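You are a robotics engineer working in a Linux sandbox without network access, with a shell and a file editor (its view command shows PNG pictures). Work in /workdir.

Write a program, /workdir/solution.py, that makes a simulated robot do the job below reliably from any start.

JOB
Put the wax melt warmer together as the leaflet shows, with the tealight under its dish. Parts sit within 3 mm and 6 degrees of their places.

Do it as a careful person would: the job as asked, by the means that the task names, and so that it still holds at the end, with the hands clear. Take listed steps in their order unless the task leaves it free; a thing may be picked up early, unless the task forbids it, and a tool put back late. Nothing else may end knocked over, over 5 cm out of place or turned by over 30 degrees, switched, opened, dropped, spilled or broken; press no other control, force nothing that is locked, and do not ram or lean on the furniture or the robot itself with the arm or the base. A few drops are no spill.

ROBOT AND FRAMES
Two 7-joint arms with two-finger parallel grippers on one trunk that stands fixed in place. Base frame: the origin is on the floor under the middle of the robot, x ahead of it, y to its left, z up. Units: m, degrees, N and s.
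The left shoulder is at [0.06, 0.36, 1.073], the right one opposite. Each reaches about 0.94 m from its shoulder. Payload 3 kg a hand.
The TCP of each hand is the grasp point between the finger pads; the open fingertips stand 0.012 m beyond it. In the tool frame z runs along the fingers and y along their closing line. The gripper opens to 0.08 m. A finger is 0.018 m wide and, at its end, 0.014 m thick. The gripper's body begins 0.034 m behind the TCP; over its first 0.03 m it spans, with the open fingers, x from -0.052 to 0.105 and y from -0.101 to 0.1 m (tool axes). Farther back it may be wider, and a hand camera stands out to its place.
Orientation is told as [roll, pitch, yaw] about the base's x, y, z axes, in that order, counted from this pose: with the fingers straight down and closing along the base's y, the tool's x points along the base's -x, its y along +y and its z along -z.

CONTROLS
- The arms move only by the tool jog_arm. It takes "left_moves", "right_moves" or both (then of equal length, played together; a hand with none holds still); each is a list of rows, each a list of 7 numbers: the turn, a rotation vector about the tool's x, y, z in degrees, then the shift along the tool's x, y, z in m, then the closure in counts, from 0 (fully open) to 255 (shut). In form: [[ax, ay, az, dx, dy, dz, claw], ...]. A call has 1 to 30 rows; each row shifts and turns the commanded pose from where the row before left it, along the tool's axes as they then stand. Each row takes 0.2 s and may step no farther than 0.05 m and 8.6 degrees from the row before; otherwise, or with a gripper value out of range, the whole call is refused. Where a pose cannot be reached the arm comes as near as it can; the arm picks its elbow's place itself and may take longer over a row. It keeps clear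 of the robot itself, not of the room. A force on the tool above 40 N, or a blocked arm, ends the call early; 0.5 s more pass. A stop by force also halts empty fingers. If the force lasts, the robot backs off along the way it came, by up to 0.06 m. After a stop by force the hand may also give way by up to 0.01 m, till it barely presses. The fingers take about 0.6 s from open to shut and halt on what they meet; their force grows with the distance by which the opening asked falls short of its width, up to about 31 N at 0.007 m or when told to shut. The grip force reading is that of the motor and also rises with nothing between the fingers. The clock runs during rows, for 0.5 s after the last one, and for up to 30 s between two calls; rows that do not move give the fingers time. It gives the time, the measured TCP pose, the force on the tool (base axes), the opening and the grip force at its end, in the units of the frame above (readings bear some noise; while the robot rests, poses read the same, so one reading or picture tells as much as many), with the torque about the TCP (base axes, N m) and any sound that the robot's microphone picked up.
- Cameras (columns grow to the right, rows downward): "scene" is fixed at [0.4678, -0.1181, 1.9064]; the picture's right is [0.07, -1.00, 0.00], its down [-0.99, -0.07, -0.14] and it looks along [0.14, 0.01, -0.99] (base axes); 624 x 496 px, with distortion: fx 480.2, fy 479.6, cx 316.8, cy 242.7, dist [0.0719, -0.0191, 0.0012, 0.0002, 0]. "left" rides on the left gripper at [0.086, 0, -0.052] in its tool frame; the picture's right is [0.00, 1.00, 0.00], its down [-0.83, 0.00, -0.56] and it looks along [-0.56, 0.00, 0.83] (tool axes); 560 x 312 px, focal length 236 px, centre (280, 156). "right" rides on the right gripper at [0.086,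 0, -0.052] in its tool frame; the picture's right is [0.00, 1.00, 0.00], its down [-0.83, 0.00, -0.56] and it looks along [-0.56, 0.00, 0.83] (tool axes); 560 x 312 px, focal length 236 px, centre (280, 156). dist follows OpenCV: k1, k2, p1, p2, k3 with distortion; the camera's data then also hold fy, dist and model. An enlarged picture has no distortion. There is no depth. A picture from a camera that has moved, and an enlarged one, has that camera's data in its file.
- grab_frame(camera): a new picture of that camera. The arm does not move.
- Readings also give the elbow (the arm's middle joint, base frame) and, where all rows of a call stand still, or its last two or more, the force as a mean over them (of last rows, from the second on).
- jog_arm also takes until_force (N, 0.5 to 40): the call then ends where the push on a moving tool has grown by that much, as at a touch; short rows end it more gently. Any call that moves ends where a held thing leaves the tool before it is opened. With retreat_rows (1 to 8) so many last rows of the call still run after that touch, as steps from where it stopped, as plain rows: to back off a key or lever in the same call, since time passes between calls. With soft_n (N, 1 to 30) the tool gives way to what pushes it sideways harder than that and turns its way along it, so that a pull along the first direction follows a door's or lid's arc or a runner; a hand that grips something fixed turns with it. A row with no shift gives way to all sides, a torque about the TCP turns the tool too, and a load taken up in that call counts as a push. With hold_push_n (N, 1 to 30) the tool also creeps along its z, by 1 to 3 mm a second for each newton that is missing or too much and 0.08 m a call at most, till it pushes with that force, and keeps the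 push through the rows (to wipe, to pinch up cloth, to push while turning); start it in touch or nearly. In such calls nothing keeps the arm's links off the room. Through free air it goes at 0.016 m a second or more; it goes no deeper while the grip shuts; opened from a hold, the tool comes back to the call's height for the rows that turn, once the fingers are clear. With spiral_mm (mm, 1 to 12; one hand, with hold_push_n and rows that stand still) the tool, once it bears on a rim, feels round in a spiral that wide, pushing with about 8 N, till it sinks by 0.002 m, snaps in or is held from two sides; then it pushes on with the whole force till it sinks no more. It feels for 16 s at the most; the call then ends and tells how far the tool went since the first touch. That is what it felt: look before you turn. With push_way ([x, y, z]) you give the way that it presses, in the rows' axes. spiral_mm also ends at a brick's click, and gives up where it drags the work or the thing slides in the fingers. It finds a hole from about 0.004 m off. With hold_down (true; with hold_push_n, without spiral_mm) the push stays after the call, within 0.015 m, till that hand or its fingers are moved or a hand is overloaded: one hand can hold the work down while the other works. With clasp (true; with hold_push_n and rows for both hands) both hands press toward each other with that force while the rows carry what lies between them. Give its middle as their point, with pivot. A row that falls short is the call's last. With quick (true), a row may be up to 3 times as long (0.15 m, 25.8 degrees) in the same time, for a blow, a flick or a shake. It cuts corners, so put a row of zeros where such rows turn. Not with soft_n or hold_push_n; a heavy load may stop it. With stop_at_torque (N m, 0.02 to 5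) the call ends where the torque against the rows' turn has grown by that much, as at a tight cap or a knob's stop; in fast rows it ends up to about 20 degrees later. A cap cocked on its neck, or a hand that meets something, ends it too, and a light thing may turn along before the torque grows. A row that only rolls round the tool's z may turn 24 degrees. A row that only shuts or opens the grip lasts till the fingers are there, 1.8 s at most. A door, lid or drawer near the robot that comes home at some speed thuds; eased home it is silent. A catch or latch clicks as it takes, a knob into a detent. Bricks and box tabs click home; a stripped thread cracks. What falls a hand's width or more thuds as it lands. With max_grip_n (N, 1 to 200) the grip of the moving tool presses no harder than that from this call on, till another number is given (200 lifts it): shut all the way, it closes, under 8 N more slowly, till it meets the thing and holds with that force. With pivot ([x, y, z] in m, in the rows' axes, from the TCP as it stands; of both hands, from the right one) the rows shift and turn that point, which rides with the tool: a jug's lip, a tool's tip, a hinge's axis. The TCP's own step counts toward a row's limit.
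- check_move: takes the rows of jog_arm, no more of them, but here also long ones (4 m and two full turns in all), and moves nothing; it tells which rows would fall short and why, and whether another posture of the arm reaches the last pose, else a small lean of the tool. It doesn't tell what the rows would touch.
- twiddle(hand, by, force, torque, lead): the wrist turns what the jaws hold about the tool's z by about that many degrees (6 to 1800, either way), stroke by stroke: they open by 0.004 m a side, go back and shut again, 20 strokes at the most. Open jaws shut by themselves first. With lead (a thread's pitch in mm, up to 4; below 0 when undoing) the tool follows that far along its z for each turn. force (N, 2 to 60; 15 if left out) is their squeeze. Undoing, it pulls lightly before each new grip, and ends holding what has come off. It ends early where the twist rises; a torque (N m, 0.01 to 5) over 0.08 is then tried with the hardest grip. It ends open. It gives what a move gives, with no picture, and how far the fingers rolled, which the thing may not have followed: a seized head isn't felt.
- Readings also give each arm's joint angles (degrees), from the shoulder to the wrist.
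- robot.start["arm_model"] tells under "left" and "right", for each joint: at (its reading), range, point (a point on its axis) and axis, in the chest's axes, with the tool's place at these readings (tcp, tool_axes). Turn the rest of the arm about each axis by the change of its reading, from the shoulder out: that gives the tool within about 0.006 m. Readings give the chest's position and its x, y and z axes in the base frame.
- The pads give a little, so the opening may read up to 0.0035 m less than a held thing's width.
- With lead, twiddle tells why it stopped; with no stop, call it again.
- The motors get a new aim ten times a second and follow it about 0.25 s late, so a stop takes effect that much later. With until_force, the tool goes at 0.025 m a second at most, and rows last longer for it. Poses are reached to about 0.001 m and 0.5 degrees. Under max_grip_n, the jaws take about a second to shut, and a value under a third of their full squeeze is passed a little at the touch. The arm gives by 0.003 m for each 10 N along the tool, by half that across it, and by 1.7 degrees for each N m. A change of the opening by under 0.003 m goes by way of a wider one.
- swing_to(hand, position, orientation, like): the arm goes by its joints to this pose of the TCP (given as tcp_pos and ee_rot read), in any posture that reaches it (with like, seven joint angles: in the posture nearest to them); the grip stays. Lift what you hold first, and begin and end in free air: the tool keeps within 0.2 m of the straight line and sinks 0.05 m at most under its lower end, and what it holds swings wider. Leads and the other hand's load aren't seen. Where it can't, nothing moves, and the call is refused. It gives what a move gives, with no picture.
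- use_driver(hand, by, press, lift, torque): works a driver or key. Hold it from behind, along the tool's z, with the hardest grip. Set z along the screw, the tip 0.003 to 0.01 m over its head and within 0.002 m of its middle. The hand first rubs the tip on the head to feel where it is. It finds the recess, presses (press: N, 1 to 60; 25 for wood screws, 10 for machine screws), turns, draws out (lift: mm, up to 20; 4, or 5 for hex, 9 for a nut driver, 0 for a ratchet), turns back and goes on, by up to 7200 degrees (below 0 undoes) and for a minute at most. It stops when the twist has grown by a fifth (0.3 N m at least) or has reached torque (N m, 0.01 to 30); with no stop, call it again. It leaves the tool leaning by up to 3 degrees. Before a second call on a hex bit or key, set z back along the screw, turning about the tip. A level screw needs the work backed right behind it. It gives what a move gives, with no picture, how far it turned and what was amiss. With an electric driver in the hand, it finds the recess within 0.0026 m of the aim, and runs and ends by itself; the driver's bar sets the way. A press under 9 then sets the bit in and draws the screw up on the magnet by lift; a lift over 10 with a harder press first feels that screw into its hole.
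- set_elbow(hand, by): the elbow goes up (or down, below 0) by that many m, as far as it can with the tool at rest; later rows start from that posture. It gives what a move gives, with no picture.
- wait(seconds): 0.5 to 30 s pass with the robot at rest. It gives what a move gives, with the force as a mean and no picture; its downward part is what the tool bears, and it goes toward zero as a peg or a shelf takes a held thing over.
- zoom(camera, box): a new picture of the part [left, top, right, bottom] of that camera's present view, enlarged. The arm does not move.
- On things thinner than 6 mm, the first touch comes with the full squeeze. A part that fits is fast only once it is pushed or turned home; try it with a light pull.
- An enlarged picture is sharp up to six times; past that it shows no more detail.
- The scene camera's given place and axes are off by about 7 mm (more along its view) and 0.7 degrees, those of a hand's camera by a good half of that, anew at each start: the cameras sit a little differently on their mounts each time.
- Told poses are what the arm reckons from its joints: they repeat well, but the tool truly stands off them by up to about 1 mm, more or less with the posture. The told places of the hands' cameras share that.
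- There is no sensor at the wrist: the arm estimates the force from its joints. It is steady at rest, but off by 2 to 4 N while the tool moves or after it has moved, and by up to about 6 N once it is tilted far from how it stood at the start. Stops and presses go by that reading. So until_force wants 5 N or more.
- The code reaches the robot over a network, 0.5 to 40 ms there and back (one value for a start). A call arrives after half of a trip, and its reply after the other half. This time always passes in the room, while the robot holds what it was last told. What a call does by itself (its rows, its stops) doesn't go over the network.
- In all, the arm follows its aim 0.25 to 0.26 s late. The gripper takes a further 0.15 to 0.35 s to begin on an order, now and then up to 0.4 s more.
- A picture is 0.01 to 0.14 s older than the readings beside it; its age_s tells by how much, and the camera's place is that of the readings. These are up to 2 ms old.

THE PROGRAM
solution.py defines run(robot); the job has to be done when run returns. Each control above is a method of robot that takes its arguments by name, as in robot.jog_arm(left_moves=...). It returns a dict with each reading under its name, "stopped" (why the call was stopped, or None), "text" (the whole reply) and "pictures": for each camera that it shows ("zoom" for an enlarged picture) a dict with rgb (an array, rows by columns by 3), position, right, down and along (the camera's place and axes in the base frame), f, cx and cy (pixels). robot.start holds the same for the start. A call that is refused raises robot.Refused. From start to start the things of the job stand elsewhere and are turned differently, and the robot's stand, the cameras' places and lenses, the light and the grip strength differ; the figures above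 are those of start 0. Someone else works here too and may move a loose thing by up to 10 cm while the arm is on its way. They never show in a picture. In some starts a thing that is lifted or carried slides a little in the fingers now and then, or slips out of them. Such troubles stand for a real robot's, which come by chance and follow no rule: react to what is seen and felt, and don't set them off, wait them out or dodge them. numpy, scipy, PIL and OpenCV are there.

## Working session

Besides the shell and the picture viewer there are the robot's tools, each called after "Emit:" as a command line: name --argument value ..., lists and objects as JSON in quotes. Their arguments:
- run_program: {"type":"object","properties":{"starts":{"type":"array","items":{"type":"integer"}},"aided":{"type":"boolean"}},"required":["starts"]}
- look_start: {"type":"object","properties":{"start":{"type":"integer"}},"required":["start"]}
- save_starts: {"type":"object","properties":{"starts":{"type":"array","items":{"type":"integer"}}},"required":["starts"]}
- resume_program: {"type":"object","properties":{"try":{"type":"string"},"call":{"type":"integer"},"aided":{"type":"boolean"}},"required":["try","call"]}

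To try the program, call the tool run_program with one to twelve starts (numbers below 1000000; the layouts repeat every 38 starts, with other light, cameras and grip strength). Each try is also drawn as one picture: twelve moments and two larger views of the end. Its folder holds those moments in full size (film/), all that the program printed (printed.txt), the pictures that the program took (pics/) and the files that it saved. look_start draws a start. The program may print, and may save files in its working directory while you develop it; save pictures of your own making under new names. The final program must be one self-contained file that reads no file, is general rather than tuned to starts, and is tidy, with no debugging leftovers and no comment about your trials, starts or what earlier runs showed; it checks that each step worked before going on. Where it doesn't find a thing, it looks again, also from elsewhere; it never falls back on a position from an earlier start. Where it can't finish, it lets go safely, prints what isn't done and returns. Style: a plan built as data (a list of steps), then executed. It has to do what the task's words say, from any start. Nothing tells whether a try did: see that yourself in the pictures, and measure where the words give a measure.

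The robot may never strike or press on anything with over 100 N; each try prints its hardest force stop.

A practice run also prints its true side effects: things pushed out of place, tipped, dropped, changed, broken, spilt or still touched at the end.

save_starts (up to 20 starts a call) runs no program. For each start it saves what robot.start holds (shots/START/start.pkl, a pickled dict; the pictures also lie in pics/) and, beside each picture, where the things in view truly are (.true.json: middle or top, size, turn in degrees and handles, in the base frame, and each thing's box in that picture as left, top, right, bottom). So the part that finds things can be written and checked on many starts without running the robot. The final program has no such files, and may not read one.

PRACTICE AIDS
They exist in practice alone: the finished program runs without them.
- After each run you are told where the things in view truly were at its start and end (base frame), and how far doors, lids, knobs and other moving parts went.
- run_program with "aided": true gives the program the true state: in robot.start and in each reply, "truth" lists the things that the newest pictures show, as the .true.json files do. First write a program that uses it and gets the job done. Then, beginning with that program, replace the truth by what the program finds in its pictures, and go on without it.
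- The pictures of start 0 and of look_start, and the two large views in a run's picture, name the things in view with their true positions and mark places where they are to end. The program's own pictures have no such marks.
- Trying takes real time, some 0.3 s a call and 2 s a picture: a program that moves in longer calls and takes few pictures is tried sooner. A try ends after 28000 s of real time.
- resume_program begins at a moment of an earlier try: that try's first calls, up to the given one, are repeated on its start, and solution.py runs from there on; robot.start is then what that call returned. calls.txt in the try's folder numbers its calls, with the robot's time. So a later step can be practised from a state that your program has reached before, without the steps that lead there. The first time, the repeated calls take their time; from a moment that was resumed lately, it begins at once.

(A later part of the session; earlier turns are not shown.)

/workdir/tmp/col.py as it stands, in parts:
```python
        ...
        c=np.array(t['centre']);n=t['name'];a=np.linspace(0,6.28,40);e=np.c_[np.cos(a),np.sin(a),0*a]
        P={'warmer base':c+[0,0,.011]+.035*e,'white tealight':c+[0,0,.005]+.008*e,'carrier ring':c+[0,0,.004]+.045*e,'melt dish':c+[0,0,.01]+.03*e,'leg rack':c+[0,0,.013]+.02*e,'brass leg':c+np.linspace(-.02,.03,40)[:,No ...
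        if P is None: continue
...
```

View /workdir/tmp/a.png

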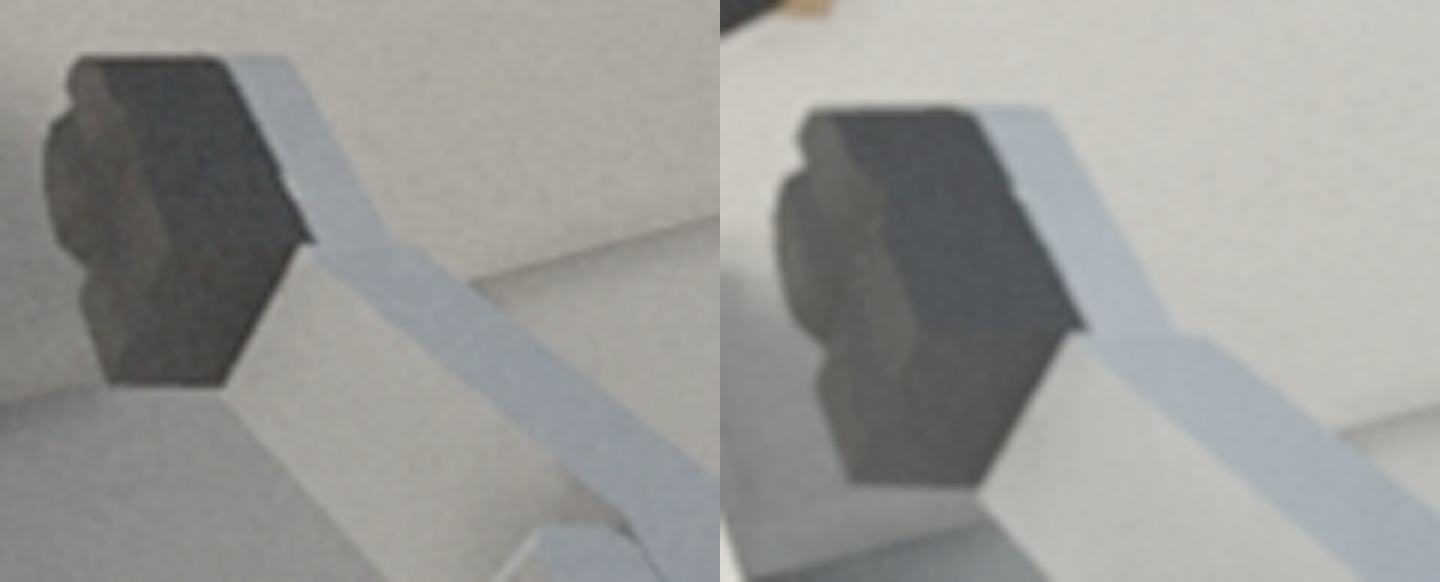

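```bash
cd /workdir; mkdir -p src; cat > src/a_geometry.py <<'E'
"""Assemble the wax melt warmer: tealight, three legs, carrier ring, melt dish.

The right hand does the work.  Its camera is calibrated on the finger pads and the parts, and every
part is located by fitting its outline to pictures from several sides.  PLAN, at the end of the file,
lists the leaflet's steps; each is repeated until the pictures show the part in its place.

Poses are 4 x 4 matrices in the robot's base frame; lengths are in m.
"""
from dataclasses import dataclass
from functools import cached_property
from itertools import islice, product

import cv2
import numpy as np
from scipy.spatial.transform import Rotation

# ---------------------------------------------------------------------------------------- geometry

UP = np.array([0.0, 0.0, 1.0])
inv = np.linalg.inv
norm = np.linalg.norm


def shift(x=0.0, y=0.0, z=0.0):
    pose = np.eye(4)
    pose[:3, 3] = x, y, z
    return pose


def turn(x=0.0, y=0.0, z=0.0):
    """The turn by a rotation vector in degrees."""
    pose = np.eye(4)
    pose[:3, :3] = cv2.Rodrigues(np.radians([x, y, z]))[0]
    return pose


def turn_of(pose):
    return Rotation.from_matrix(pose[:3, :3]).as_rotvec(degrees=True)


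def carry(pose, points):
    return np.asarray(points) @ pose[:3, :3].T + pose[:3, 3]


def unit(vectors):
    return vectors / np.maximum(norm(vectors, axis=-1, keepdims=True), 1e-12)


def heading(vector):
    return np.degrees(np.arctan2(vector[1], vector[0]))


def wrap(angle, period=360.0):
    return (angle + period / 2) % period - period / 2


def tilt_of(axis):
    return np.degrees(np.arccos(np.clip(axis[2], -1, 1)))


def lean_to(axis):
    """The shortest turn that takes z to the axis."""
    return turn(z=heading(axis)) @ turn(y=tilt_of(axis)) @ turn(z=-heading(axis))


def circle(radius, z, count=48, x=0.0, y=0.0):
    angles = np.arange(count) * 2 * np.pi / count
    return np.column_stack([x + radius * np.cos(angles), y + radius * np.sin(angles), np.full(count, z)])


def ramp(value, zero, one):
    return np.clip((value - zero) / (one - zero), 0, 1)


# ------------------------------------------------------------------------------------------- parts

@dataclass(frozen=True)
class Shape:
    """A turned part.  Its frame has the origin in the middle of its foot and z along its axis."""
    name: str
    tone: str
    sections: tuple         # convex pieces, each a run of (radius, z)
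    bore: float = 0.0       # radius of the opening right through its middle
    holes: tuple = ()       # the three holes on the leg circle: (radius, lower z, upper z)
    top: tuple = ()         # the upper face as a run of (radius, z), where it is not flat

    @cached_property
    def radius(self):
        return max(r for section in self.sections for r, _ in section)

    @cached_property
    def height(self):
        return self.sections[-1][-1][1]

    @cached_property
    def skin(self):
        """Points all over its surface."""
        corners = [(self.bore, 0.0), *sum(self.sections, ()), *(self.top or [(self.bore, self.height)])]
        profile = [point for a, b in zip(corners, corners[1:])
                   for point in np.linspace(a, b, 2 + int(norm(np.subtract(a, b)) / 0.006))[1:]]
        return np.vstack([circle(r, z, max(8, int(r * 1100))) for r, z in profile])


BASE = Shape("warmer base", "grey", (((0.065, 0.0), (0.065, 0.021), (0.064, 0.022)),),
             holes=(0.006, 0.0216, 0.0216),
             top=((0.021, 0.022), (0.020, 0.017), (0.0, 0.017)))
TEALIGHT = Shape("tealight", "wax", (((0.019, 0.0), (0.019, 0.016)),))
LEG = Shape("brass leg", "brass", (((0.004, 0.0), (0.005, 0.001), (0.005, 0.086)),
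                                   ((0.003, 0.086), (0.003, 0.096), (0.0015, 0.1))))
RING = Shape("carrier ring", "black", (((0.061, 0.0), (0.062, 0.001), (0.062, 0.007), (0.061, 0.008)),),
             bore=0.0325, holes=(0.0035, 0.001, 0.007))
DISH = Shape("melt dish", "green", (((0.028, 0.0), (0.032, 0.004), (0.032, 0.016)),
                                    ((0.040, 0.016), (0.041, 0.017), (0.041, 0.031), (0.040, 0.032))),
             top=((0.037, 0.032), (0.037, 0.020), (0.028, 0.020), (0.028, 0.004), (0.0, 0.004)))

LEG_CIRCLE = circle(0.05, 0.0, 3)
WAX = (0.0185, 0.015, 0.016)        # radius, the wax's height and that of the rim round it
COUNTER = 0.91                      # nominal height; the true one is measured at the warmer base

# The leaflet leans back on its stand.  On its face, (up the slope, to the left) count from the middle
# of its lower edge; the printed dishes and ring are the marks that it is found by.
LEAFLET_SIZE = (0.30, 0.42)
LEAFLET_SLOPE = 62.0
LEAFLET_MARKS = (("green", 0.060, -0.135, 0.022), ("black", 0.060, -0.135, 0.043),
                 ("green", 0.095, 0.0, 0.012), ("green", 0.100, 0.135, 0.005))


@dataclass(eq=False)
class Thing:
    shape: Shape
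    pose: np.ndarray

    @property
    def axis(self):
        return self.pose[:3, 2]

    @property
    def middle(self):
        return carry(self.pose, UP * self.shape.height / 2)

    @property
    def skin(self):
        return carry(self.pose, self.shape.skin)

    def distance(self, points):
        """How far the points are outside the cylinder that encloses it."""
        local = carry(inv(self.pose), points)
        half = self.shape.height / 2
        return np.hypot(np.maximum(np.hypot(local[..., 0], local[..., 1]) - self.shape.radius, 0),
                        np.maximum(abs(local[..., 2] - half) - half, 0))


def thing_at(shape, middle, axis=UP):
    return Thing(shape, shift(*middle) @ lean_to(axis) @ shift(z=-shape.height / 2))


# ---------------------------------------------------------------------------------------- the hand

FINGERS_DOWN = np.diag([-1.0, 1.0, -1.0, 1.0])
CAMERA_MOUNT = shift(0.0863, 0.0, -0.0511) @ turn(y=-34.2) @ turn(z=90)
FULL_OPENING = 0.08
PAD_MIDDLE = 0.003                  # along the tool's z
PAD_HALF = 0.009

# Rounded boxes in the tool frame: middle, half sizes, rounding.  A finger's y counts from its pad's face.
FINGER_BOXES = np.array([[0.0, 0.007, 0.003, 0.007, 0.005, 0.007, 0.002],
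                         [0.0, 0.0135, -0.011, 0.008, 0.0045, 0.004, 0.002],
                         [0.0, 0.0185, -0.025, 0.0085, 0.0065, 0.008, 0.002]])
BODY_BOXES = np.array([[0.0, 0.0, -0.067, 0.015, 0.097, 0.027, 0.006],
                       [-0.038, 0.0, -0.065, 0.015, 0.045, 0.020, 0.0],
                       [0.0945, 0.0, -0.0665, 0.0, 0.006, 0.0, 0.021],
                       [0.05, 0.0, -0.086, 0.03, 0.008, 0.015, 0.0],
                       [0.0, 0.0, -0.19, 0.03, 0.05, 0.06, 0.03]])

# Straight edges of a pad as the camera sees them, y from the pad's face, running round the pad.
PAD_EDGES = np.array([[[0.0075, 0.0015, 0.0113], [0.0075, 0.0075, 0.0113]],
                      [[0.0087, 0.0090, 0.0080], [0.0087, 0.0090, -0.0045]],
                      [[0.0065, 0.0080, -0.0060], [-0.0065, 0.0080, -0.0060]],
                      [[-0.0087, 0.0065, -0.0060], [-0.0087, 0.0015, -0.0060]]])


def finger_boxes(opening):
    one = FINGER_BOXES + [0, opening / 2, 0, 0, 0, 0, 0]
    return np.vstack([one, one * [1, -1, 1, 1, 1, 1, 1]])


E
cat > src/b_vision.py <<'E'
# ---------------------------------------------------------------------------------------- pictures

class Camera:
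    """What has been learnt about the hand camera: how it sits on its mount, and its colour cast."""

    def __init__(self):
        self.offset = np.zeros(6)
        self.cast = None

    @property
    def correction(self):
        return small_motion(self.offset)


def small_motion(vector):
    """The pose for a shift (m) and a rotation vector (radians)."""
    return shift(*vector[:3]) @ turn(*np.degrees(vector[3:]))


def sample(image, pixels):
    flat = pixels.reshape(len(pixels), -1, 2).astype(np.float32)
    values = cv2.remap(image, flat, None, cv2.INTER_LINEAR, borderMode=cv2.BORDER_REPLICATE)
    return values.reshape(pixels.shape[:-1] + image.shape[2:])


def depth_inside(polygon, pixels):
    """How far the pixels lie inside a convex polygon; negative outside."""
    normals = outward_normals(polygon)
    return ((polygon * normals).sum(1) - pixels @ normals.T).min(1)


def outward_normals(polygon):
    normals = unit((np.roll(polygon, -1, 0) - polygon)[:, ::-1] * [1, -1])
    return normals * np.sign(((polygon - polygon.mean(0)) * normals).sum())


def hull_order(pixels):
    return cv2.convexHull(pixels.astype(np.float32), returnPoints=False)[:, 0]


class View:
    """A picture of the hand camera, with a map for each tone that the parts are told apart by."""

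    def __init__(self, picture, camera, opening):
        self.camera, self.opening = camera, opening
        self.told = shift(*picture["position"])
        self.told[:3, :3] = np.column_stack([picture["right"], picture["down"], picture["along"]])
        self.focal = float(picture["f"])
        self.centre = np.array([picture["cx"], picture["cy"]]) - 0.5
        self.rgb = cv2.GaussianBlur(np.asarray(picture["rgb"], np.float32), (0, 0), 0.7) + 6
        self.tones = self.read_tones()

    def read_tones(self):
        logs = np.log(self.rgb)
        colour = logs[..., :2] - logs[..., 1:]
        light = self.rgb.mean(2)
        low, high = np.percentile(light, [65, 95])
        counter = (light >= low) & (light <= high)
        if self.camera.cast is None:
            self.camera.cast = np.median(colour[counter], 0)
        red, yellow = np.moveaxis(colour - self.camera.cast, 2, 0)
        light = light / np.median(light[counter])
        brass = ramp(yellow - 1.3 * red, 0.10, 0.26) * ramp(red, -0.02, 0.04)
        plain = ramp(yellow, 0.16, 0.06) * ramp(red - yellow, -0.20, -0.10)
        return {"brass": brass,
                "wood": ramp(red, 0.08, 0.15) * ramp(yellow, 0.10, 0.20) * (1 - brass),
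                "green": ramp(red, -0.06, -0.14) * ramp(yellow - red, 0.08, 0.16),
                "black": ramp(light, 0.42, 0.28) * plain,
                "grey": ramp(light, 0.92, 0.76) * ramp(light, 0.30, 0.42) * plain,
                "wax": ramp(yellow + red, 0.045, 0.10) * ramp(red, 0.12, 0.07) * ramp(light, 0.45, 0.65),
                "shade": -4 * np.log(light)}

    @property
    def pose(self):
        return self.told @ self.camera.correction

    @property
    def tool(self):
        return self.told @ inv(CAMERA_MOUNT)

    def project(self, points):
        local = carry(inv(self.pose), points)
        return self.centre + self.focal * local[..., :2] / np.maximum(local[..., 2:], 0.005)

    def rays(self, pixels):
        return np.column_stack([(pixels - self.centre) / self.focal, np.ones(len(pixels))]) @ self.pose[:3, :3].T

    @cached_property
    def clear(self):
        """1 where the picture shows the room; 0 on the fingers and along its border."""
        mask = np.zeros(self.rgb.shape[:2], np.float32)
        mask[3:-3, 3:-3] = 1
        signs = np.array(list(product((-1, 1), repeat=3)))
        for box in finger_boxes(self.opening):
            corners = self.project(carry(self.tool, box[:3] + signs * (box[3:6] + box[6] + 0.001)))
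            cv2.fillConvexPoly(mask, corners[hull_order(corners)].round().astype(np.int32), 0)
        return mask

    def shows(self, pixels, covers=()):
        """Which of the pixels are hidden neither by the fingers nor by the covering things."""
        shown = sample(self.clear, pixels) > 0.5
        for cover in covers:
            rims = self.project(carry(cover.pose, np.vstack(
                [circle(r + 0.002, z, 24) for r, z in sum(cover.shape.sections, ())])))
            shown &= depth_inside(rims[hull_order(rims)], pixels) < -2
        return shown


# ----------------------------------------------------------------------------------- outline fitting

def trace(view, points, spacing=5.0):
    """Evenly spread points on the outline of a convex point set, their outward normals, and that outline."""
    pixels = view.project(points)
    order = hull_order(pixels)
    points, polygon = points[order], pixels[order]
    lengths = norm(np.roll(polygon, -1, 0) - polygon, axis=1)
    ends = np.cumsum(lengths)
    count = int(np.clip(ends[-1] / spacing, 14, 160))
    along = (np.arange(count) + 0.5) * ends[-1] / count
    side = np.searchsorted(ends, along)
    share = ((ends[side] - along) / lengths[side])[:, None]
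    return share * points[side] + (1 - share) * np.roll(points, -1, 0)[side], outward_normals(polygon)[side], polygon


def trace_union(view, pieces):
    traces = [trace(view, piece) for piece in pieces]
    for points, normals, own in traces:
        keep = np.ones(len(points), bool)
        for *_, polygon in traces:
            if polygon is not own:
                keep &= depth_inside(polygon, view.project(points)) < -1
        yield points[keep], normals[keep]


def trace_opening(view, pose, radius, low, high, x=0.0, y=0.0):
    """The outline of what can be seen through a round opening."""
    traces = [trace(view, carry(pose, circle(radius, z, 48, x, y))) for z in {low, high}]
    for (points, normals, _), (*_, other) in zip(traces, traces[::-1]):
        keep = depth_inside(other, view.project(points)) > -0.01
        yield points[keep], normals[keep]


def outline(thing, view):
    """The edges that the thing shows, as (points, normals, the tone that falls off along the normals)."""
    shape, pose = thing.shape, thing.pose
    pieces = [carry(pose, np.vstack([circle(r, z, 72) for r, z in section])) for section in shape.sections]
    tone = {BASE: "shade", TEALIGHT: None}.get(shape, shape.tone)
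    edges = [(*edge, tone) for edge in trace_union(view, pieces)]
    facing = unit(view.pose[:3, 3] - thing.middle) @ thing.axis
    if shape is TEALIGHT and facing > 0.25:
        edges += [(*edge, "wax") for edge in trace_opening(view, pose, *WAX)]
    if shape.bore:
        edges += [(points, -normals, tone)
                  for points, normals in trace_opening(view, pose, shape.bore, *shape.holes[1:])]
    for x, y, _ in LEG_CIRCLE if shape.holes else ():
        if not shape.bore or abs(unit(view.pose[:3, 3] - carry(pose, (x, y, 0))) @ thing.axis) > 0.78:
            edges += [(points, -normals if shape.bore else normals, "shade")
                      for points, normals in trace_opening(view, pose, *shape.holes, x, y)]
    return [edge for edge in edges if len(edge[0])]


def pad_outline(view):
    for side in (1, -1):
        ends = carry(view.tool, (PAD_EDGES + [0, view.opening / 2, 0]) * [1, side, 1])
        for start, end in ends:
            along = unit(view.project(end) - view.project(start))
            yield np.linspace(start, end, 8), np.tile(side * along[::-1] * [1, -1], (8, 1)), "shade"


def match_edges(view, edges, reach, covers=()):
    """Search up to reach (m) across the model's edges for those in the picture.

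    Gives a row for each model point in view: the point, the normal of the plane through the camera and
    the edge found, the point's distance from that plane (nan if none is found), and a pixel's size there.
    """
    rows, eye = [np.empty((0, 8))], view.pose
    for points, normals, tone in edges:
        pixels = view.project(points)
        shown = view.shows(pixels, covers)
        if not shown.any():
            continue
        points, normals, pixels = points[shown], normals[shown], pixels[shown]
        size = (points - eye[:3, 3]) @ eye[:3, 2] / view.focal
        span = np.clip(reach / size.mean(), 2.5, 60)
        steps = np.arange(-np.ceil(span) - 2.5, np.ceil(span) + 2.6, 0.5)
        lines = pixels[:, None] + steps[:, None] * normals[:, None]
        rgb = sample(view.rgb, lines)
        slope = norm(rgb[:, 5:-3] - rgb[:, 3:-5], axis=2)
        before, peak, after, steps = slope[:, :-2], slope[:, 1:-1], slope[:, 2:], steps[5:-5]
        fall = np.ones_like(peak)
        if tone:
            level = sample(view.tones[tone], lines)
            fall = np.minimum(level[:, :-10] - level[:, 10:], 1)
        score = fall * peak / (peak + 12) * np.exp(-0.5 * (steps / span) ** 2)
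        score *= (peak >= before) & (peak > after) & (peak > 5) & (fall > 0.3)
        best = np.arange(len(points)), score.argmax(1)
        bend = np.maximum(2 * peak[best] - before[best] - after[best], 1e-6)
        offset = steps[best[1]] + np.clip(0.25 * (after[best] - before[best]) / bend, -0.25, 0.25)
        found = pixels + offset[:, None] * normals
        planes = unit(np.cross(view.rays(found), view.rays(found + normals[:, ::-1] * [1, -1])))
        miss = np.where(score[best] > 0, ((points - eye[:3, 3]) * planes).sum(1), np.nan)
        rows.append(np.column_stack([points, planes, miss, size]))
    return np.vstack(rows)


def equations(rows, reach, *frames):
    """Robustly weighted misses, and how they change with a small motion in each of the frames."""
    rows = rows[np.isfinite(rows[:, 6])]
    miss, size = rows[:, 6], rows[:, 7]
    spread = np.maximum(reach / 3, 0.7 * size)
    weight = 1 / (1 + (miss / spread) ** 2) / np.hypot(size, 0.0005)
    slopes = []
    for frame in frames:
        planes = rows[:, 3:6] @ frame[:3, :3]
        slopes.append(np.hstack([planes, np.cross(carry(inv(frame), rows[:, :3]), planes)]) * weight[:, None])
    return miss * weight, *slopes


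def freedom(x, y, z, about_x, about_y, about_z):
    """How far a fit may be expected to move a thing, in mm and degrees."""
    return np.r_[np.array([x, y, z]) / 1000, np.radians([about_x, about_y, about_z])]


ANY_WAY = freedom(20, 20, 20, 20, 20, 10)
LEVEL = freedom(20, 20, 3, 0.05, 0.05, 10)
SLIDING = freedom(10, 10, 0.2, 0.05, 0.05, 1)
MOUNT_PLAY = freedom(4, 4, 4, 0.4, 0.4, 0.4)
WIDE = (0.012, 0.010, 0.007, 0.005, 0.003, 0.002, 0.0015, 0.0015)
NARROW = WIDE[3:]


def agreement(things, views, covers=()):
    """The share of the things' visible outline that the pictures bear out; nan if too little is in view."""
    rows = np.vstack([match_edges(view, [edge for edge in outline(thing, view) if edge[2]] or outline(thing, view),
                                  0.0015, covers) for thing in things for view in views])
    if len(rows) < 12:
        return np.nan
    return float(np.mean(abs(rows[:, 6]) < np.maximum(0.001, rows[:, 7])))


def fit(things, views, play, reaches=NARROW, frame=None, covers=()):
    """Move the things as one body until their outlines lie on the pictures' edges; gives the agreement."""
    frame = shift(*things[0].middle) if frame is None else frame
    local = [inv(frame) @ thing.pose for thing in things]
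    total = np.zeros(6)
    for reach in reaches:
        matrix, vector = np.diag(play ** -2), total * play ** -2
        for view, thing in product(views, things):
            miss, slope = equations(match_edges(view, outline(thing, view), reach, covers), reach, frame)
            matrix, vector = matrix + slope.T @ slope, vector + slope.T @ miss
        step = -np.linalg.solve(matrix, vector)
        total, frame = total + step, frame @ small_motion(step)
        for thing, pose in zip(things, local):
            thing.pose = frame @ pose
    return agreement(things, views, covers)


def calibrate(camera, pad_views, sightings=(), reaches=NARROW):
    """Fit the camera's mount to the open pads and to things, each given with its views from several sides."""
    for reach in reaches:
        size = 6 + 6 * len(sightings)
        matrix = np.diag(np.r_[MOUNT_PLAY, np.tile(LEVEL, len(sightings))] ** -2)
        vector = np.r_[camera.offset * MOUNT_PLAY ** -2, np.zeros(size - 6)]
        for view in pad_views:
            miss, slope = equations(match_edges(view, pad_outline(view), reach), reach, view.pose)
            matrix[:6, :6] += slope.T @ slope
            vector[:6] -= slope.T @ miss
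        for index, (thing, views) in enumerate(sightings, 1):
            columns = np.r_[0:6, 6 * index:6 * index + 6]
            for view in views:
                rows = match_edges(view, outline(thing, view), reach)
                miss, by_camera, by_thing = equations(rows, reach, view.pose, shift(*thing.middle))
                slope = np.hstack([-by_camera, by_thing])
                matrix[np.ix_(columns, columns)] += slope.T @ slope
                vector[columns] += slope.T @ miss
        steps = -np.linalg.solve(matrix, vector).reshape(-1, 6)
        camera.offset = camera.offset + steps[0]
        for (thing, _), step in zip(sightings, steps[1:]):
            thing.pose = shift(*thing.middle) @ small_motion(step) @ shift(*-thing.middle) @ thing.pose


def turn_to_holes(thing, views, covers=()):
    """Turn the base or the ring about its axis to where the pictures show its three holes."""
    shape = thing.shape
    points = carry(thing.pose, circle(norm(LEG_CIRCLE[0]), np.mean(shape.holes[1:]), 360))
    score = np.zeros(360)
    for view in views:
        pixels = view.project(points)
        shade = np.where(view.shows(pixels, covers), sample(view.tones["shade"], pixels), np.nan)
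        shade = -shade if shape.bore else shade
        score += np.nan_to_num(np.clip(shade - np.maximum(np.roll(shade, 10), np.roll(shade, -10)), 0, 2))
    score = sum(np.roll(score, step) for step in range(-3, 4)).reshape(3, 120).sum(0)
    thing.pose = thing.pose @ turn(z=wrap(score.argmax(), 120))


# ----------------------------------------------------------------------------------------- searching

class Space:
    """The room over the counter as cells, each with the tones that the views agree on there."""
    CELL = 0.003
    XS = np.arange(0.40, 1.16, CELL)
    YS = np.arange(-0.72, 0.28, CELL)
    ZS = COUNTER + np.arange(0.004, 0.125, 0.005)

    def __init__(self, views, covers=()):
        self.views, self.covers = views, list(covers)
        self.seen = [self.spread(view, self.uncovered(view)) > 127 for view in views]
        self.count = np.sum(self.seen, 0, dtype=np.uint8)

    def uncovered(self, view):
        rows, columns = view.clear.shape
        pixels = np.stack(np.meshgrid(np.arange(0, columns, 4), np.arange(0, rows, 4)), -1) + 1.5
        shown = view.shows(pixels.reshape(-1, 2), self.covers).reshape(pixels.shape[:2])
        return cv2.resize(shown.astype(np.float32), (columns, rows))

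    def spread(self, view, image):
        """An image's values (0 to 1, as bytes) at all cells, indexed [z, x, y]."""
        lens = np.array([[view.focal, 0, view.centre[0]], [0, view.focal, view.centre[1]], [0, 0, 1]])
        to_pixels = lens @ inv(view.pose)[:3]
        image = (255 * image).astype(np.uint8)
        return np.stack([cv2.warpPerspective(
            image, to_pixels @ [[0, self.CELL, self.XS[0]], [self.CELL, 0, self.YS[0]], [0, 0, z], [0, 0, 1]],
            (len(self.YS), len(self.XS)), flags=cv2.INTER_LINEAR | cv2.WARP_INVERSE_MAP) for z in self.ZS])

    def tone(self, name):
        total = np.zeros(self.count.shape, np.float32)
        for view, seen in zip(self.views, self.seen):
            total += self.spread(view, view.tones[name]) * seen
        return total / 255 / np.maximum(self.count, 2.5).astype(np.float32)

    def points(self, cells):
        return np.stack([self.XS[cells[1]], self.YS[cells[2]], self.ZS[cells[0]]], -1)

    def spots(self, shape):
        """The middles of patches of the shape's tone and size, the best first."""
        half = int((shape.radius + 0.016) / self.CELL)
        radii = np.hypot(*np.mgrid[-half:half + 1, -half:half + 1]) * self.CELL
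        body = (radii <= shape.radius) & (radii >= shape.bore)
        around = ~body & (radii <= half * self.CELL)
        kernel = (body / body.sum() - around / around.sum()).astype(np.float32)
        score = np.stack([cv2.filter2D(layer ** 2, -1, kernel) for layer in self.tone(shape.tone)])
        while score.max() > 0.12:
            cell = np.unravel_index(score.argmax(), score.shape)
            yield self.points(cell)
            score[:, max(cell[1] - half, 0):cell[1] + half, max(cell[2] - half, 0):cell[2] + half] = 0

    def find_round(self, shape, allowed):
        """The base, tealight, ring or dish, upright or else lying in any way; None if it is not seen."""
        spots = list(islice(filter(allowed, islice(self.spots(shape), 12)), 4))
        axes = [lean_to(UP)[:3, 2]] + [(turn(z=way) @ turn(y=tilt))[:3, 2] for tilt, step in
                                       ((180, 360), (25, 60), (55, 45), (90, 30), (150, 90))
                                       for way in range(0, 360, step)]
        best, best_score = None, 0.5
        for axis in axes[:1] if shape is BASE else axes:
            for spot in spots if axis is axes[0] else spots[:2]:
                thing = thing_at(shape, spot - axis * shape.height / 2 * (shape is TEALIGHT), axis)
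                play = LEVEL if shape is BASE else ANY_WAY
                score = fit([thing], self.views, play, WIDE, covers=self.covers)
                if shape.holes and score > 0.3:
                    turn_to_holes(thing, self.views, self.covers)
                    score = fit([thing], self.views, play, covers=self.covers)
                if score > best_score and thing.skin[:, 2].min() > COUNTER - 0.008:
                    best, best_score = thing, score
            if best_score > 0.8:
                break
        return best

    def find_legs(self, count, allowed):
        """Up to count legs, standing or lying."""
        cloud = self.points(np.nonzero(self.tone("brass") > 0.6))
        cloud = cloud[allowed(cloud)]
        random = np.random.default_rng(0)
        found = []
        for _ in range(count + 4):
            if len(cloud) < 15:
                break
            starts, ends = cloud[random.integers(len(cloud), size=(2, 300))]
            offsets = cloud - (starts + ends)[:, None] / 2
            along = (offsets * unit(ends - starts)[:, None]).sum(2)
            near = ((offsets ** 2).sum(2) - along ** 2 < 0.006 ** 2) & (abs(along) < 0.06)
            rod = cloud[near[near.sum(1).argmax()]]
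            axis = np.linalg.svd(rod - rod.mean(0), full_matrices=False)[2][0]
            along = (rod - rod.mean(0)) @ axis
            tries = [thing_at(LEG, rod.mean(0) + axis * middle, axis * way) for way in (1, -1)
                     for middle in (along.max() - LEG.height / 2, along.min() + LEG.height / 2)]
            scores = [np.nan_to_num(fit([leg], self.views, ANY_WAY, WIDE, covers=self.covers)) for leg in tries]
            score, leg = max(scores), tries[int(np.argmax(scores))]
            cloud = cloud[~near[near.sum(1).argmax()]]
            if score > 0.45 and all(other.distance(leg.middle) > 0.003 for _, other in found):
                found.append((score, leg))
                cloud = cloud[leg.distance(cloud) > 0.006]
        return [leg for _, leg in sorted(found, key=lambda pair: -pair[0])[:count]]

    def find_wood(self):
        """Points on the leg rack, which is broad and tall, and on the low bars of the ring's rest."""
        wood, brass = self.tone("wood"), self.tone("brass")
        rack = cv2.morphologyEx(((wood[4] + brass[4] > 0.8) & (wood[4] > 0.2)).astype(np.uint8),
                                cv2.MORPH_CLOSE, np.ones((7, 7), np.uint8))
        rack = cv2.morphologyEx(rack, cv2.MORPH_OPEN, cv2.getStructuringElement(cv2.MORPH_ELLIPSE, (9, 9)))
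        bars = (wood[2] > 0.25) & (wood[2] + brass[2] + self.tone("black")[2] > 0.8)
        layers = [(rack, 0.026), (rack, 0.019), (bars | rack, 0.014), (bars | rack, 0.006)]
        return np.vstack([np.column_stack([self.XS[i], self.YS[j], np.full(len(i), COUNTER + height)])
                          for mask, height in layers for i, j in [np.nonzero(mask)]])

    def find_leaflet(self):
        """The pose of the leaflet's face: x up its slope, y to the left, z out of it.  None if it is not seen."""
        tones = {name: self.tone(name) for name in ("green", "black")}
        best, best_score = None, 0.45
        for yaw in range(-30, 31, 2):
            face = turn(z=yaw) @ turn(y=-LEAFLET_SLOPE)
            score = 0
            for name, up, left, radius in LEAFLET_MARKS:
                for x, y, z in carry(face, circle(radius, 0.0, 8, up, left)):
                    layer = tones[name][abs(self.ZS - COUNTER - z).argmin()]
                    score = score + np.roll(layer, (-round(x / self.CELL), -round(y / self.CELL)), (0, 1))
            score = score / (8 * len(LEAFLET_MARKS))
            if score.max() > best_score:
                i, j = np.unravel_index(score.argmax(), score.shape)
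                best, best_score = shift(self.XS[i], self.YS[j], COUNTER) @ face, score.max()
        return best


E
cat > tmp/t1.py <<'E'
import pickle,glob,time,sys
from PIL import Image
exec(open('src/a_geometry.py').read()+open('src/b_vision.py').read())
np.set_printoptions(suppress=True,linewidth=200,precision=2)
SH={'warmer base':BASE,'white tealight':TEALIGHT,'brass leg':LEG,'carrier ring':RING,'melt dish':DISH}
def load(D,names): return [pickle.load(open(f'{D}/{v}.pkl','rb')) for v in names]
def truth(P):
    T={}
    for p in P:
        for t in p['truth']: T[t['name'],tuple(t['centre'])]=t
    return list(T.values())
def mk(t): return Thing(SH[t['name']],shift(*t['centre'][:2],t['foot_top_z'][0])@turn(z=t['yaw']+90))
if __name__=='__main__':
  pads=[];cal={};leaf=[]
  for D in sorted(glob.glob('runs/007*')):
    P=load(D,['v0','v1','v2','v3','v4','v5','v6','z4','z5','z6']);cam=Camera();V=[View(p,cam,.08) for p in P]
    m=np.array([p['R'].T@(p['position']-p['tcp']) for p in P[:7]])*1e3
    T=[mk(t) for t in truth(P) if t['name'] in ('warmer base','carrier ring','melt dish')];T0=[t.middle for t in T]
    t0=time.time();calibrate(cam,[],[(t,V) for t in T],WIDE)
    print(D[-7:],m.mean(0),m.std(0),'|',cam.offset[:3]*1e3,np.degrees(cam.offset[3:]),*[(t.middle-a)*1e3 for t,a in zip(T,T0)],[round(agreement([t],V),2) for t in T],round(time.time()-t0,1))
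    pads.append([np.nanmedian(np.concatenate([match_edges(v,[list(pad_outline(v))[k]],.002)[:,6] for v in V[:7] if v.__dict__.update(clear=np.ones_like(v.clear)) is None]))*1e3 for k in range(8)])
    for v in V: v.__dict__.pop('clear',None)
    cal[D]=cam.offset
    for t in truth(P):
        if t['name']=='leaflet' and len(leaf)<6:
            F=shift(*t['centre'][:2],.91)@turn(z=t['yaw']+90)@shift(-.0965)@turn(y=-62)
            g=np.stack(np.broadcast_arrays(np.arange(.2,-.02,-.001)[:,None],np.arange(.25,-.25,-.001)[None],0.),-1)
            uv=[v.project(carry(F,g)) for v in V[:7]];w=[sample(v.clear,u)[...,None] for v,u in zip(V,uv)]
            im=(sum(sample(v.rgb,u)*k for v,u,k in zip(V,uv,w))/(sum(w)+1e-6)).clip(0,255).astype('u1')
            for n,a,b,r in LEAFLET_MARKS: cv2.circle(im,(int(250-b*1e3),int(200-a*1e3)),int(r*1e3),(255,0,0))
            cv2.line(im,(40,200),(460,200),(255,0,0));leaf.append(im)
  pads=np.array(pads);print(pads);print(np.nanmean(pads,0),np.nanstd(pads,0));pickle.dump(cal,open('tmp/cal.pkl','wb'))
  Image.fromarray(np.vstack([np.hstack(leaf[:3]),np.hstack(leaf[3:])])).save('tmp/a.png')
E
python3 tmp/t1.py
```

```text
_start0 [ 86.45   0.19 -51.34] [0.22 0.18 0.15] | [ 7.12  0.86 -6.1 ] [ 0.1  -0.07 -0.52] [ 0.29  0.86 -0.22] [ 0.64  0.97 -1.25] [ 0.59 -0.49 -1.16] [0.88, 0.91, 0.74] 0.8
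_start1 [ 86.49  -0.15 -51.04] [0.28 0.22 0.18] | [ 0.27 -3.23 -3.47] [ 0.18 -0.47 -0.35] [0.36 0.54 0.92] [ 0.96  0.94 -0.3 ] [ 0.85 -1.72  0.14] [0.9, 0.9, 0.72] 0.9
start10 [ 86.24  -0.1  -50.96] [0.26 0.14 0.16] | [-1.44 -0.83 -5.8 ] [0.42 0.03 0.07] [ 0.61  0.41 -1.42] [-0.19  0.39 -2.17] [-0.5  -0.79 -1.52] [0.9, 0.86, 0.57] 0.7
start12 [ 86.58   0.   -51.03] [0.21 0.14 0.13] | [-2.68  4.2   0.68] [0.3  0.07 0.15] [-0.27 -0.49  0.55] [ 0.43 -0.29  0.05] [ 2.93 -1.53 -1.29] [0.82, 0.9, 0.75] 0.7
start24 [ 86.2   -0.04 -50.87] [0.2  0.15 0.15] | [-2.87  2.03 -4.37] [ 0.33 -0.32  0.02] [ 0.43  2.03 -1.95] [ 0.62  2.72 -2.49] [ 0.93 -3.36 -5.36] [0.85, 0.81, 0.49] 1.0
start27 [ 86.3    0.14 -50.9 ] [0.22 0.15 0.19] | [-0.79 -0.72 -0.74] [ 0.01 -0.3   0.04] [-0.13 -0.14 -1.64] [-0.25 -0.26 -1.38] [ 0.09  0.79 -1.42] [0.87, 0.86, 0.54] 0.9
start28 [ 86.4    0.21 -50.86] [0.24 0.22 0.08] | [2.67 0.35 2.05] [ 0.37 -0.14  0.17] [-0.28  0.23 -0.31] [-0.46  0.7  -1.64] [ 0.53 -1.43 -1.27] [0.86, 0.89, 0.63] 1.0
_start3 [ 86.43   0.11 -51.24] [0.21 0.25 0.22] | [-2.28 -0.53 -9.06] [-0.29  0.11 -0.05] [ 0.3  -0.53 -0.73] [ 0.29  0.04 -1.3 ] [-1.08  0.2  -0.89] [0.85, 0.9, 0.69] 0.7
start36 [ 86.23   0.01 -51.22] [0.22 0.18 0.2 ] | [ 1.52  1.38 -2.38] [ 0.52  0.06 -0.07] [ 0.21 -0.14  0.39] [1.28 0.06 0.21] [ 1.7   0.95 -0.21] [0.9, 0.9, 0.63] 0.7
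_start4 [ 86.39  -0.12 -51.32] [0.18 0.11 0.21] | [-2.73  0.21  1.03] [-0.16  0.04 -0.02] [-0.22  0.47 -3.53] [-0.36  1.72 -4.78] [-0.46 -0.19 -3.85] [0.89, 0.87, 0.53] 0.7
_start6 [ 86.53   0.08 -51.12] [0.12 0.15 0.13] | [0.62 1.68 3.93] [ 0.17 -0.27 -0.05] [ 0.48  0.55 -0.57] [-0.13  0.46 -1.69] [ 2.54 -1.3  -1.25] [0.9, 0.91, 0.63] 0.8
_start9 [ 86.27  -0.04 -50.99] [0.25 0.09 0.16] | [ 1.63 -0.65  1.61] [-0.15 -0.26 -0.14] [ 0.84 -1.04  0.25] [ 0.39 -0.92 -0.82] [ 2.67 -4.73 -1.57] [0.86, 0.93, 0.49] 0.8
[[ 0.18 -0.82 -0.02  0.81  0.4   0.06  0.78  0.77]
 [ 0.87 -0.86 -0.69  0.    1.2   0.15 -0.03 -0.17]
 [-0.66 -0.68  0.91  1.69 -0.45 -0.55  0.91  1.68]
 [ 0.63 -0.41 -0.03  0.28  0.44 -0.91 -0.3   0.49]
 [-0.46 -0.63  0.91  1.78 -0.32 -0.14  1.32  0.62]
 [-1.39 -0.47  1.75 -0.6  -1.45 -1.07  1.33  1.48]
 [ 0.17 -0.78  0.04  0.86  0.43 -0.45  0.23  0.71]
 [ 0.23 -0.23  0.53  0.75 -0.12 -0.99  0.16  1.16]
 [ 0.54 -0.43  0.    0.48  0.64 -0.76 -0.2   0.49]
 [-1.96 -1.09  1.33  1.08 -1.7  -0.22  1.03 -0.95]
 [-0.   -0.87  0.18  1.05  0.23 -0.23  0.51  0.87]
 [ 0.15 -0.2   0.69  1.1   0.21 -0.58  0.41  1.17]]
[-0.14 -0.62  0.47  0.77 -0.04 -0.47  0.51  0.69] [0.81 0.27 0.65 0.64 0.8  0.39 0.54 0.68]
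```

View /workdir/tmp/a.png

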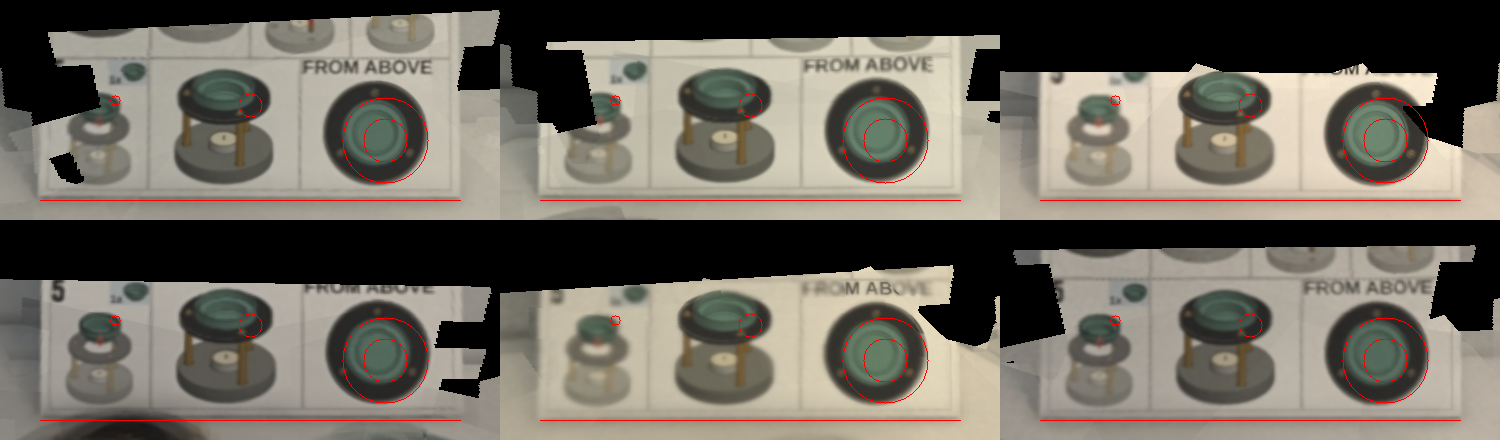

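```bash
cd /workdir; python3 - <<'E'
s=open('src/a_geometry.py').read()
a=s.index('LEAFLET_MARKS =');b=s.index('@dataclass(eq=False)')
s=s[:a]+'''LEAFLET_MARKS = (("green", 0.069, -0.126, 0.024), ("black", 0.069, -0.126, 0.044),
                 ("green", 0.113, 0.025, 0.014), ("green", 0.093, 0.152, 0.008))


'''+s[b:]
open('src/a_geometry.py','w').write(s)
s=open('tmp/t1.py').read()
s=s.replace("if __name__","""def overlay(v,things,size=400,rad=None,edges=None,covers=()):
    E=edges if edges is not None else [e for t in things for e in outline(t,v)]
    r=match_edges(v,E,.0015,covers);uv=v.project(r[:,:3])
    al=v.project(np.vstack([e[0] for e in E]));c=(al.min(0)+al.max(0))/2;k=size/(np.ptp(al,axis=0).max()*1.2)
    M=np.array([[k,0,size/2-k*c[0]],[0,k,size/2-k*c[1]]]);im=cv2.warpAffine((255*((v.rgb-6).clip(0,255)/255)**.8).astype('u1'),M,(size,size),flags=cv2.INTER_CUBIC)
    for (u,w),m,s in zip(uv,r[:,6],r[:,7]):
        col=(255,0,255) if np.isnan(m) else (0,255,0) if abs(m)<max(.0005,.5*s) else (255,0,0) if m>0 else (0,80,255)
        cv2.circle(im,(int(16*(k*u+M[0,2])),int(16*(k*w+M[1,2]))),24,col,-1,cv2.LINE_AA,4)
    return im
def sheet(ims,n,f='tmp/a.png'):
    ims=list(ims)
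    while len(ims)%n: ims.append(0*ims[0])
    Image.fromarray(np.vstack([np.hstack(ims[i:i+n]) for i in range(0,len(ims),n)])).save(f)
if __name__""")
open('tmp/t1.py','w').write(s)
E
cat > tmp/t2.py <<'E'
import sys;sys.path.insert(0,'tmp')
from t1 import *
cal=pickle.load(open('tmp/cal.pkl','rb'));ims=[]
for D in ['runs/007_start4']:
    P=load(D,['v0','v1','v2','v3','v4','v5','v6','z4','z5','z6']);cam=Camera();V=[View(p,cam,.08) for p in P]
    T={t['name']:mk(t) for t in truth(P) if t['name'] in SH}
    calibrate(cam,[],[(T[n],V) for n in ('warmer base','carrier ring','melt dish')],WIDE)
    ims+=[overlay(V[i],[T[n]]) for n,ii in [('warmer base',(0,1,5,8)),('melt dish',(0,1,2,4)),('carrier ring',(1,2,3,4))] for i in ii]
sheet(ims,4)
E
python3 tmp/t2.py
```

```text
(no output)
```

View /workdir/tmp/a.png

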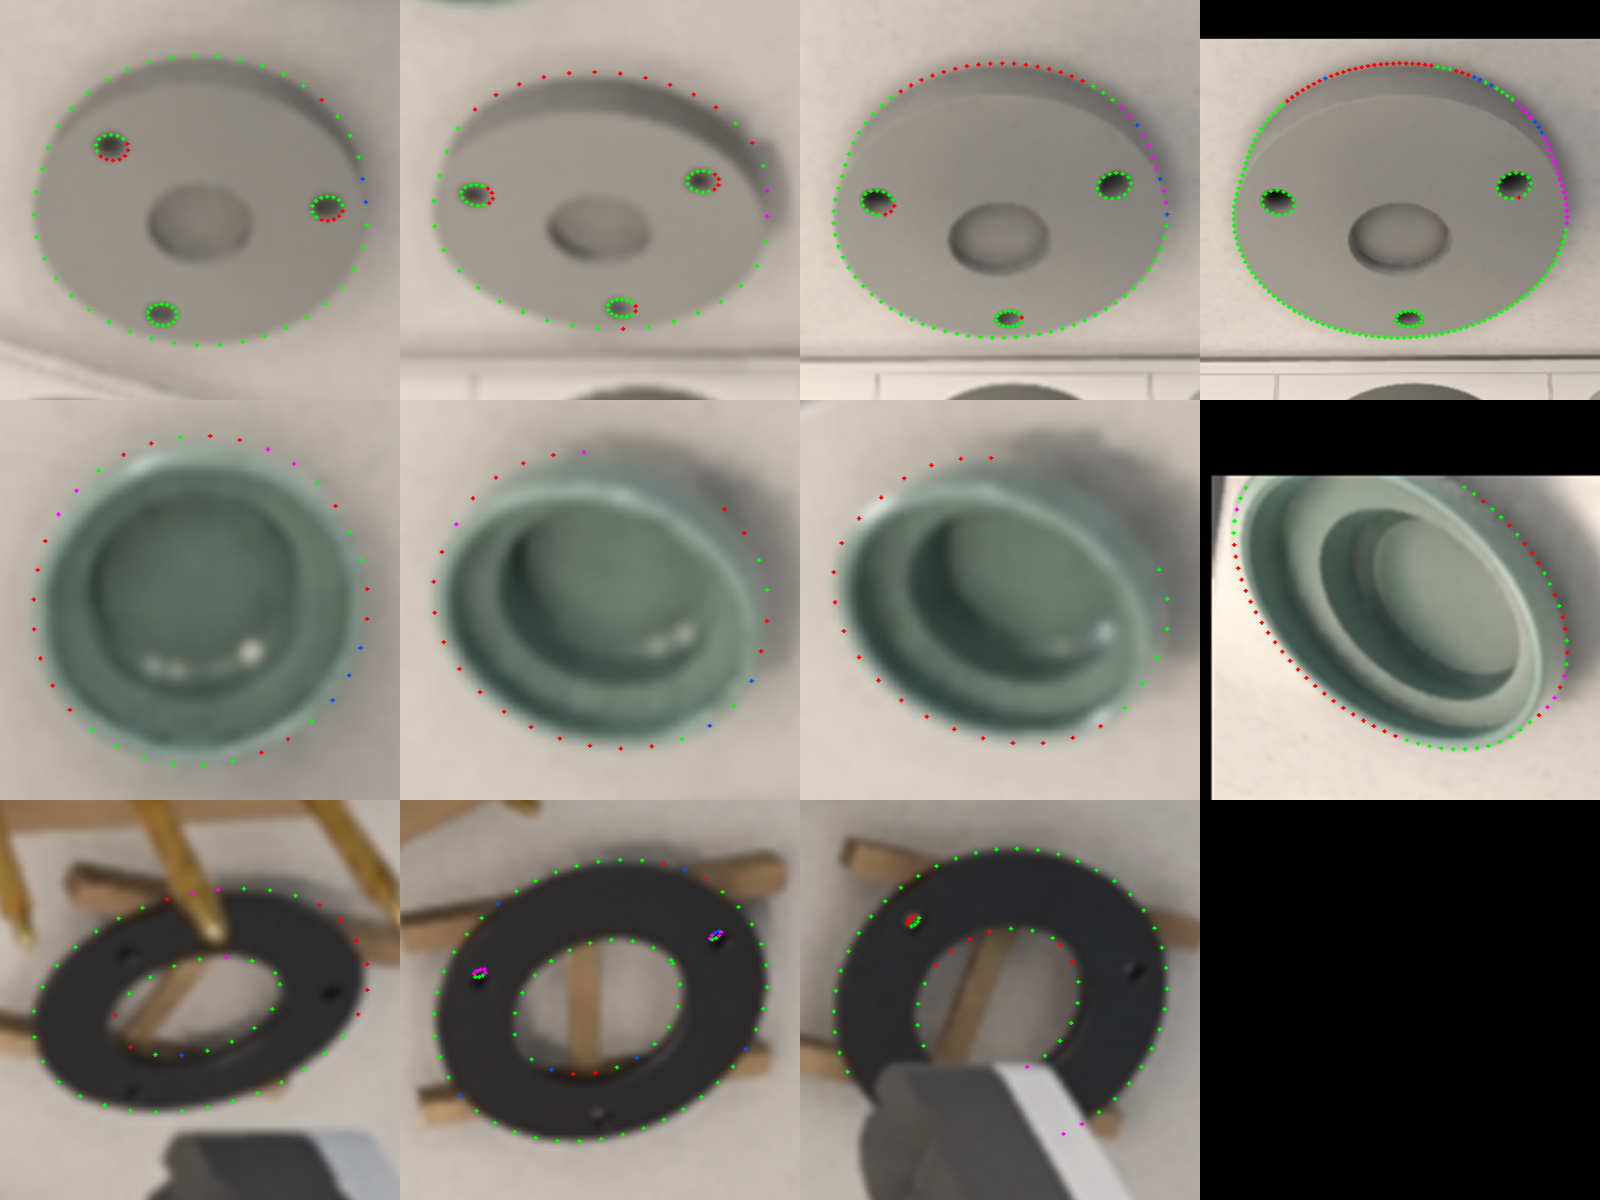

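```bash
cd /workdir; sed -i 's/(((0.065, 0.0), (0.065, 0.021), (0.064, 0.022)),)/(((0.064, 0.0), (0.065, 0.001), (0.065, 0.021), (0.064, 0.022)),)/' src/a_geometry.py
cat > tmp/t3.py <<'E'
import sys;sys.path.insert(0,'tmp')
import t1
from t1 import *
t1.LEVEL[2]=1e-6
pads=[];ims=[];cal={}
for D in sorted(glob.glob('runs/007*')):
    P=load(D,['v0','v1','v2','v3','v4','v5','v6','z4','z5','z6']);cam=Camera();V=[View(p,cam,.08) for p in P]
    T={t['name']:mk(t) for t in truth(P) if t['name'] in SH};T=[T['warmer base'],T['carrier ring']];T0=[t.middle for t in T]
    if len(sys.argv)>1:
        t1.LEVEL[2]=.003;calibrate(cam,V[:4],[],WIDE);o=cam.offset.copy()
    calibrate(cam,V[:7] if len(sys.argv)>1 else [],[(T[0],V),(T[1],V[:7])],WIDE+NARROW)
    pads.append([np.nanmedian(np.concatenate([match_edges(v,[list(pad_outline(v))[k]],.002,None)[:,6] for v in V[:7]]))*1e3 for k in range(8)])
    print(D[-7:],cam.offset[:3]*1e3,np.degrees(cam.offset[3:]),*[(t.middle-a)*1e3 for t,a in zip(T,T0)],np.array(pads[-1]))
    ims.append(overlay(V[2],None,300,edges=list(pad_outline(V[2]))[:4],covers=None));cal[D]=cam.offset
print(np.nanmean(pads,0),np.nanstd(pads,0));sheet(ims,6);pickle.dump(cal,open('tmp/cal.pkl','wb'))
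E
python3 - <<'E'
s=open('src/b_vision.py').read()
s=s.replace("shown = view.shows(pixels, covers)\n        if not","shown = np.ones(len(pixels), bool) if covers is None else view.shows(pixels, covers)\n        if not")
s=s.replace("match_edges(view, pad_outline(view), reach)","match_edges(view, pad_outline(view), reach, None)")
s=s.replace("""and a pixel's size there.
""","""and a pixel's size there.
    With covers None, not even the fingers hide anything.
""")
open('src/b_vision.py','w').write(s)
E
python3 tmp/t3.py
```

```text
_start0 [ 6.9   0.56 -6.56] [ 0.   -0.04 -0.38] [0.25 0.63 0.  ] [ 0.72  0.63 -0.  ] [ 0.28 -0.76 -0.06  0.58  0.28 -0.45  0.4   0.76]
_start1 [-0.02 -4.2  -2.52] [ 0.07 -0.42 -0.14] [0.37 0.48 0.  ] [ 0.64  0.32 -0.  ] [ 0.06 -0.57  0.3   0.92  0.01 -0.3   0.63  1.07]
start10 [-1.69  0.06 -6.72] [0.41 0.08 0.21] [ 0.61  0.35 -0.  ] [-0.11 -0.11 -0.  ] [ 0.59 -0.25  0.16  0.46  0.61 -0.74 -0.09  0.57]
start12 [-2.71  3.86  1.32] [0.28 0.07 0.2 ] [-0.27 -0.51  0.  ] [-0.17 -0.6  -0.  ] [ 0.18 -0.29  0.51  0.81 -0.04 -0.95  0.17  1.11]
start24 [-3.14  3.46 -5.88] [ 0.38 -0.27  0.15] [ 0.42  1.93 -0.  ] [ 0.72  2.6  -0.  ] [ 1.38 -0.21 -0.37 -0.19  1.16 -0.19 -0.11  0.15]
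start27 [-0.68  0.34 -2.16] [ 0.05 -0.34  0.07] [-0.14 -0.29 -0.  ] [ 0.14 -0.32  0.  ] [-0.01 -0.44  0.51  1.02 -0.06 -0.99  0.15  1.14]
start28 [2.41 0.32 2.  ] [ 0.3  -0.09  0.4 ] [-0.28  0.18  0.  ] [-0.49 -0.31 -0.  ] [ 0.5  -0.43  0.09  0.58  0.39 -0.81 -0.01  0.8 ]
_start3 [-2.17 -0.17 -9.51] [-0.32  0.09  0.05] [ 0.28 -0.55  0.  ] [ 0.37 -0.44 -0.  ] [ 0.84 -0.18  0.09  0.06  0.32 -1.   -0.24  0.62]
start36 [ 1.56  0.94 -1.84] [ 0.46  0.04 -0.03] [ 0.19 -0.21  0.  ] [ 1.38 -0.23  0.  ] [ 0.11 -0.45  0.45  1.    0.16 -0.78  0.21  1.03]
_start4 [-3.29  2.47 -1.44] [-0.15  0.16  0.26] [-0.18  0.46 -0.  ] [ 0.4  1.1 -0. ] [ 1.12 -0.33 -0.39 -0.14  0.95 -0.45 -0.31  0.06]
_start6 [0.26 1.98 3.7 ] [ 0.14 -0.2   0.16] [0.51 0.52 0.  ] [-0.28 -0.17 -0.  ] [ 0.56 -0.43  0.05  0.39  0.46 -0.54  0.03  0.63]
_start9 [ 1.11 -0.91  1.88] [-0.19 -0.15  0.05] [ 0.85 -1.16  0.  ] [ 0.21 -1.42 -0.  ] [ 0.02  0.26  1.19  1.23 -0.3  -1.04  0.42  1.65]
[ 0.47 -0.34  0.21  0.56  0.33 -0.69  0.1   0.8 ] [0.43 0.24 0.41 0.45 0.41 0.28 0.27 0.42]
```

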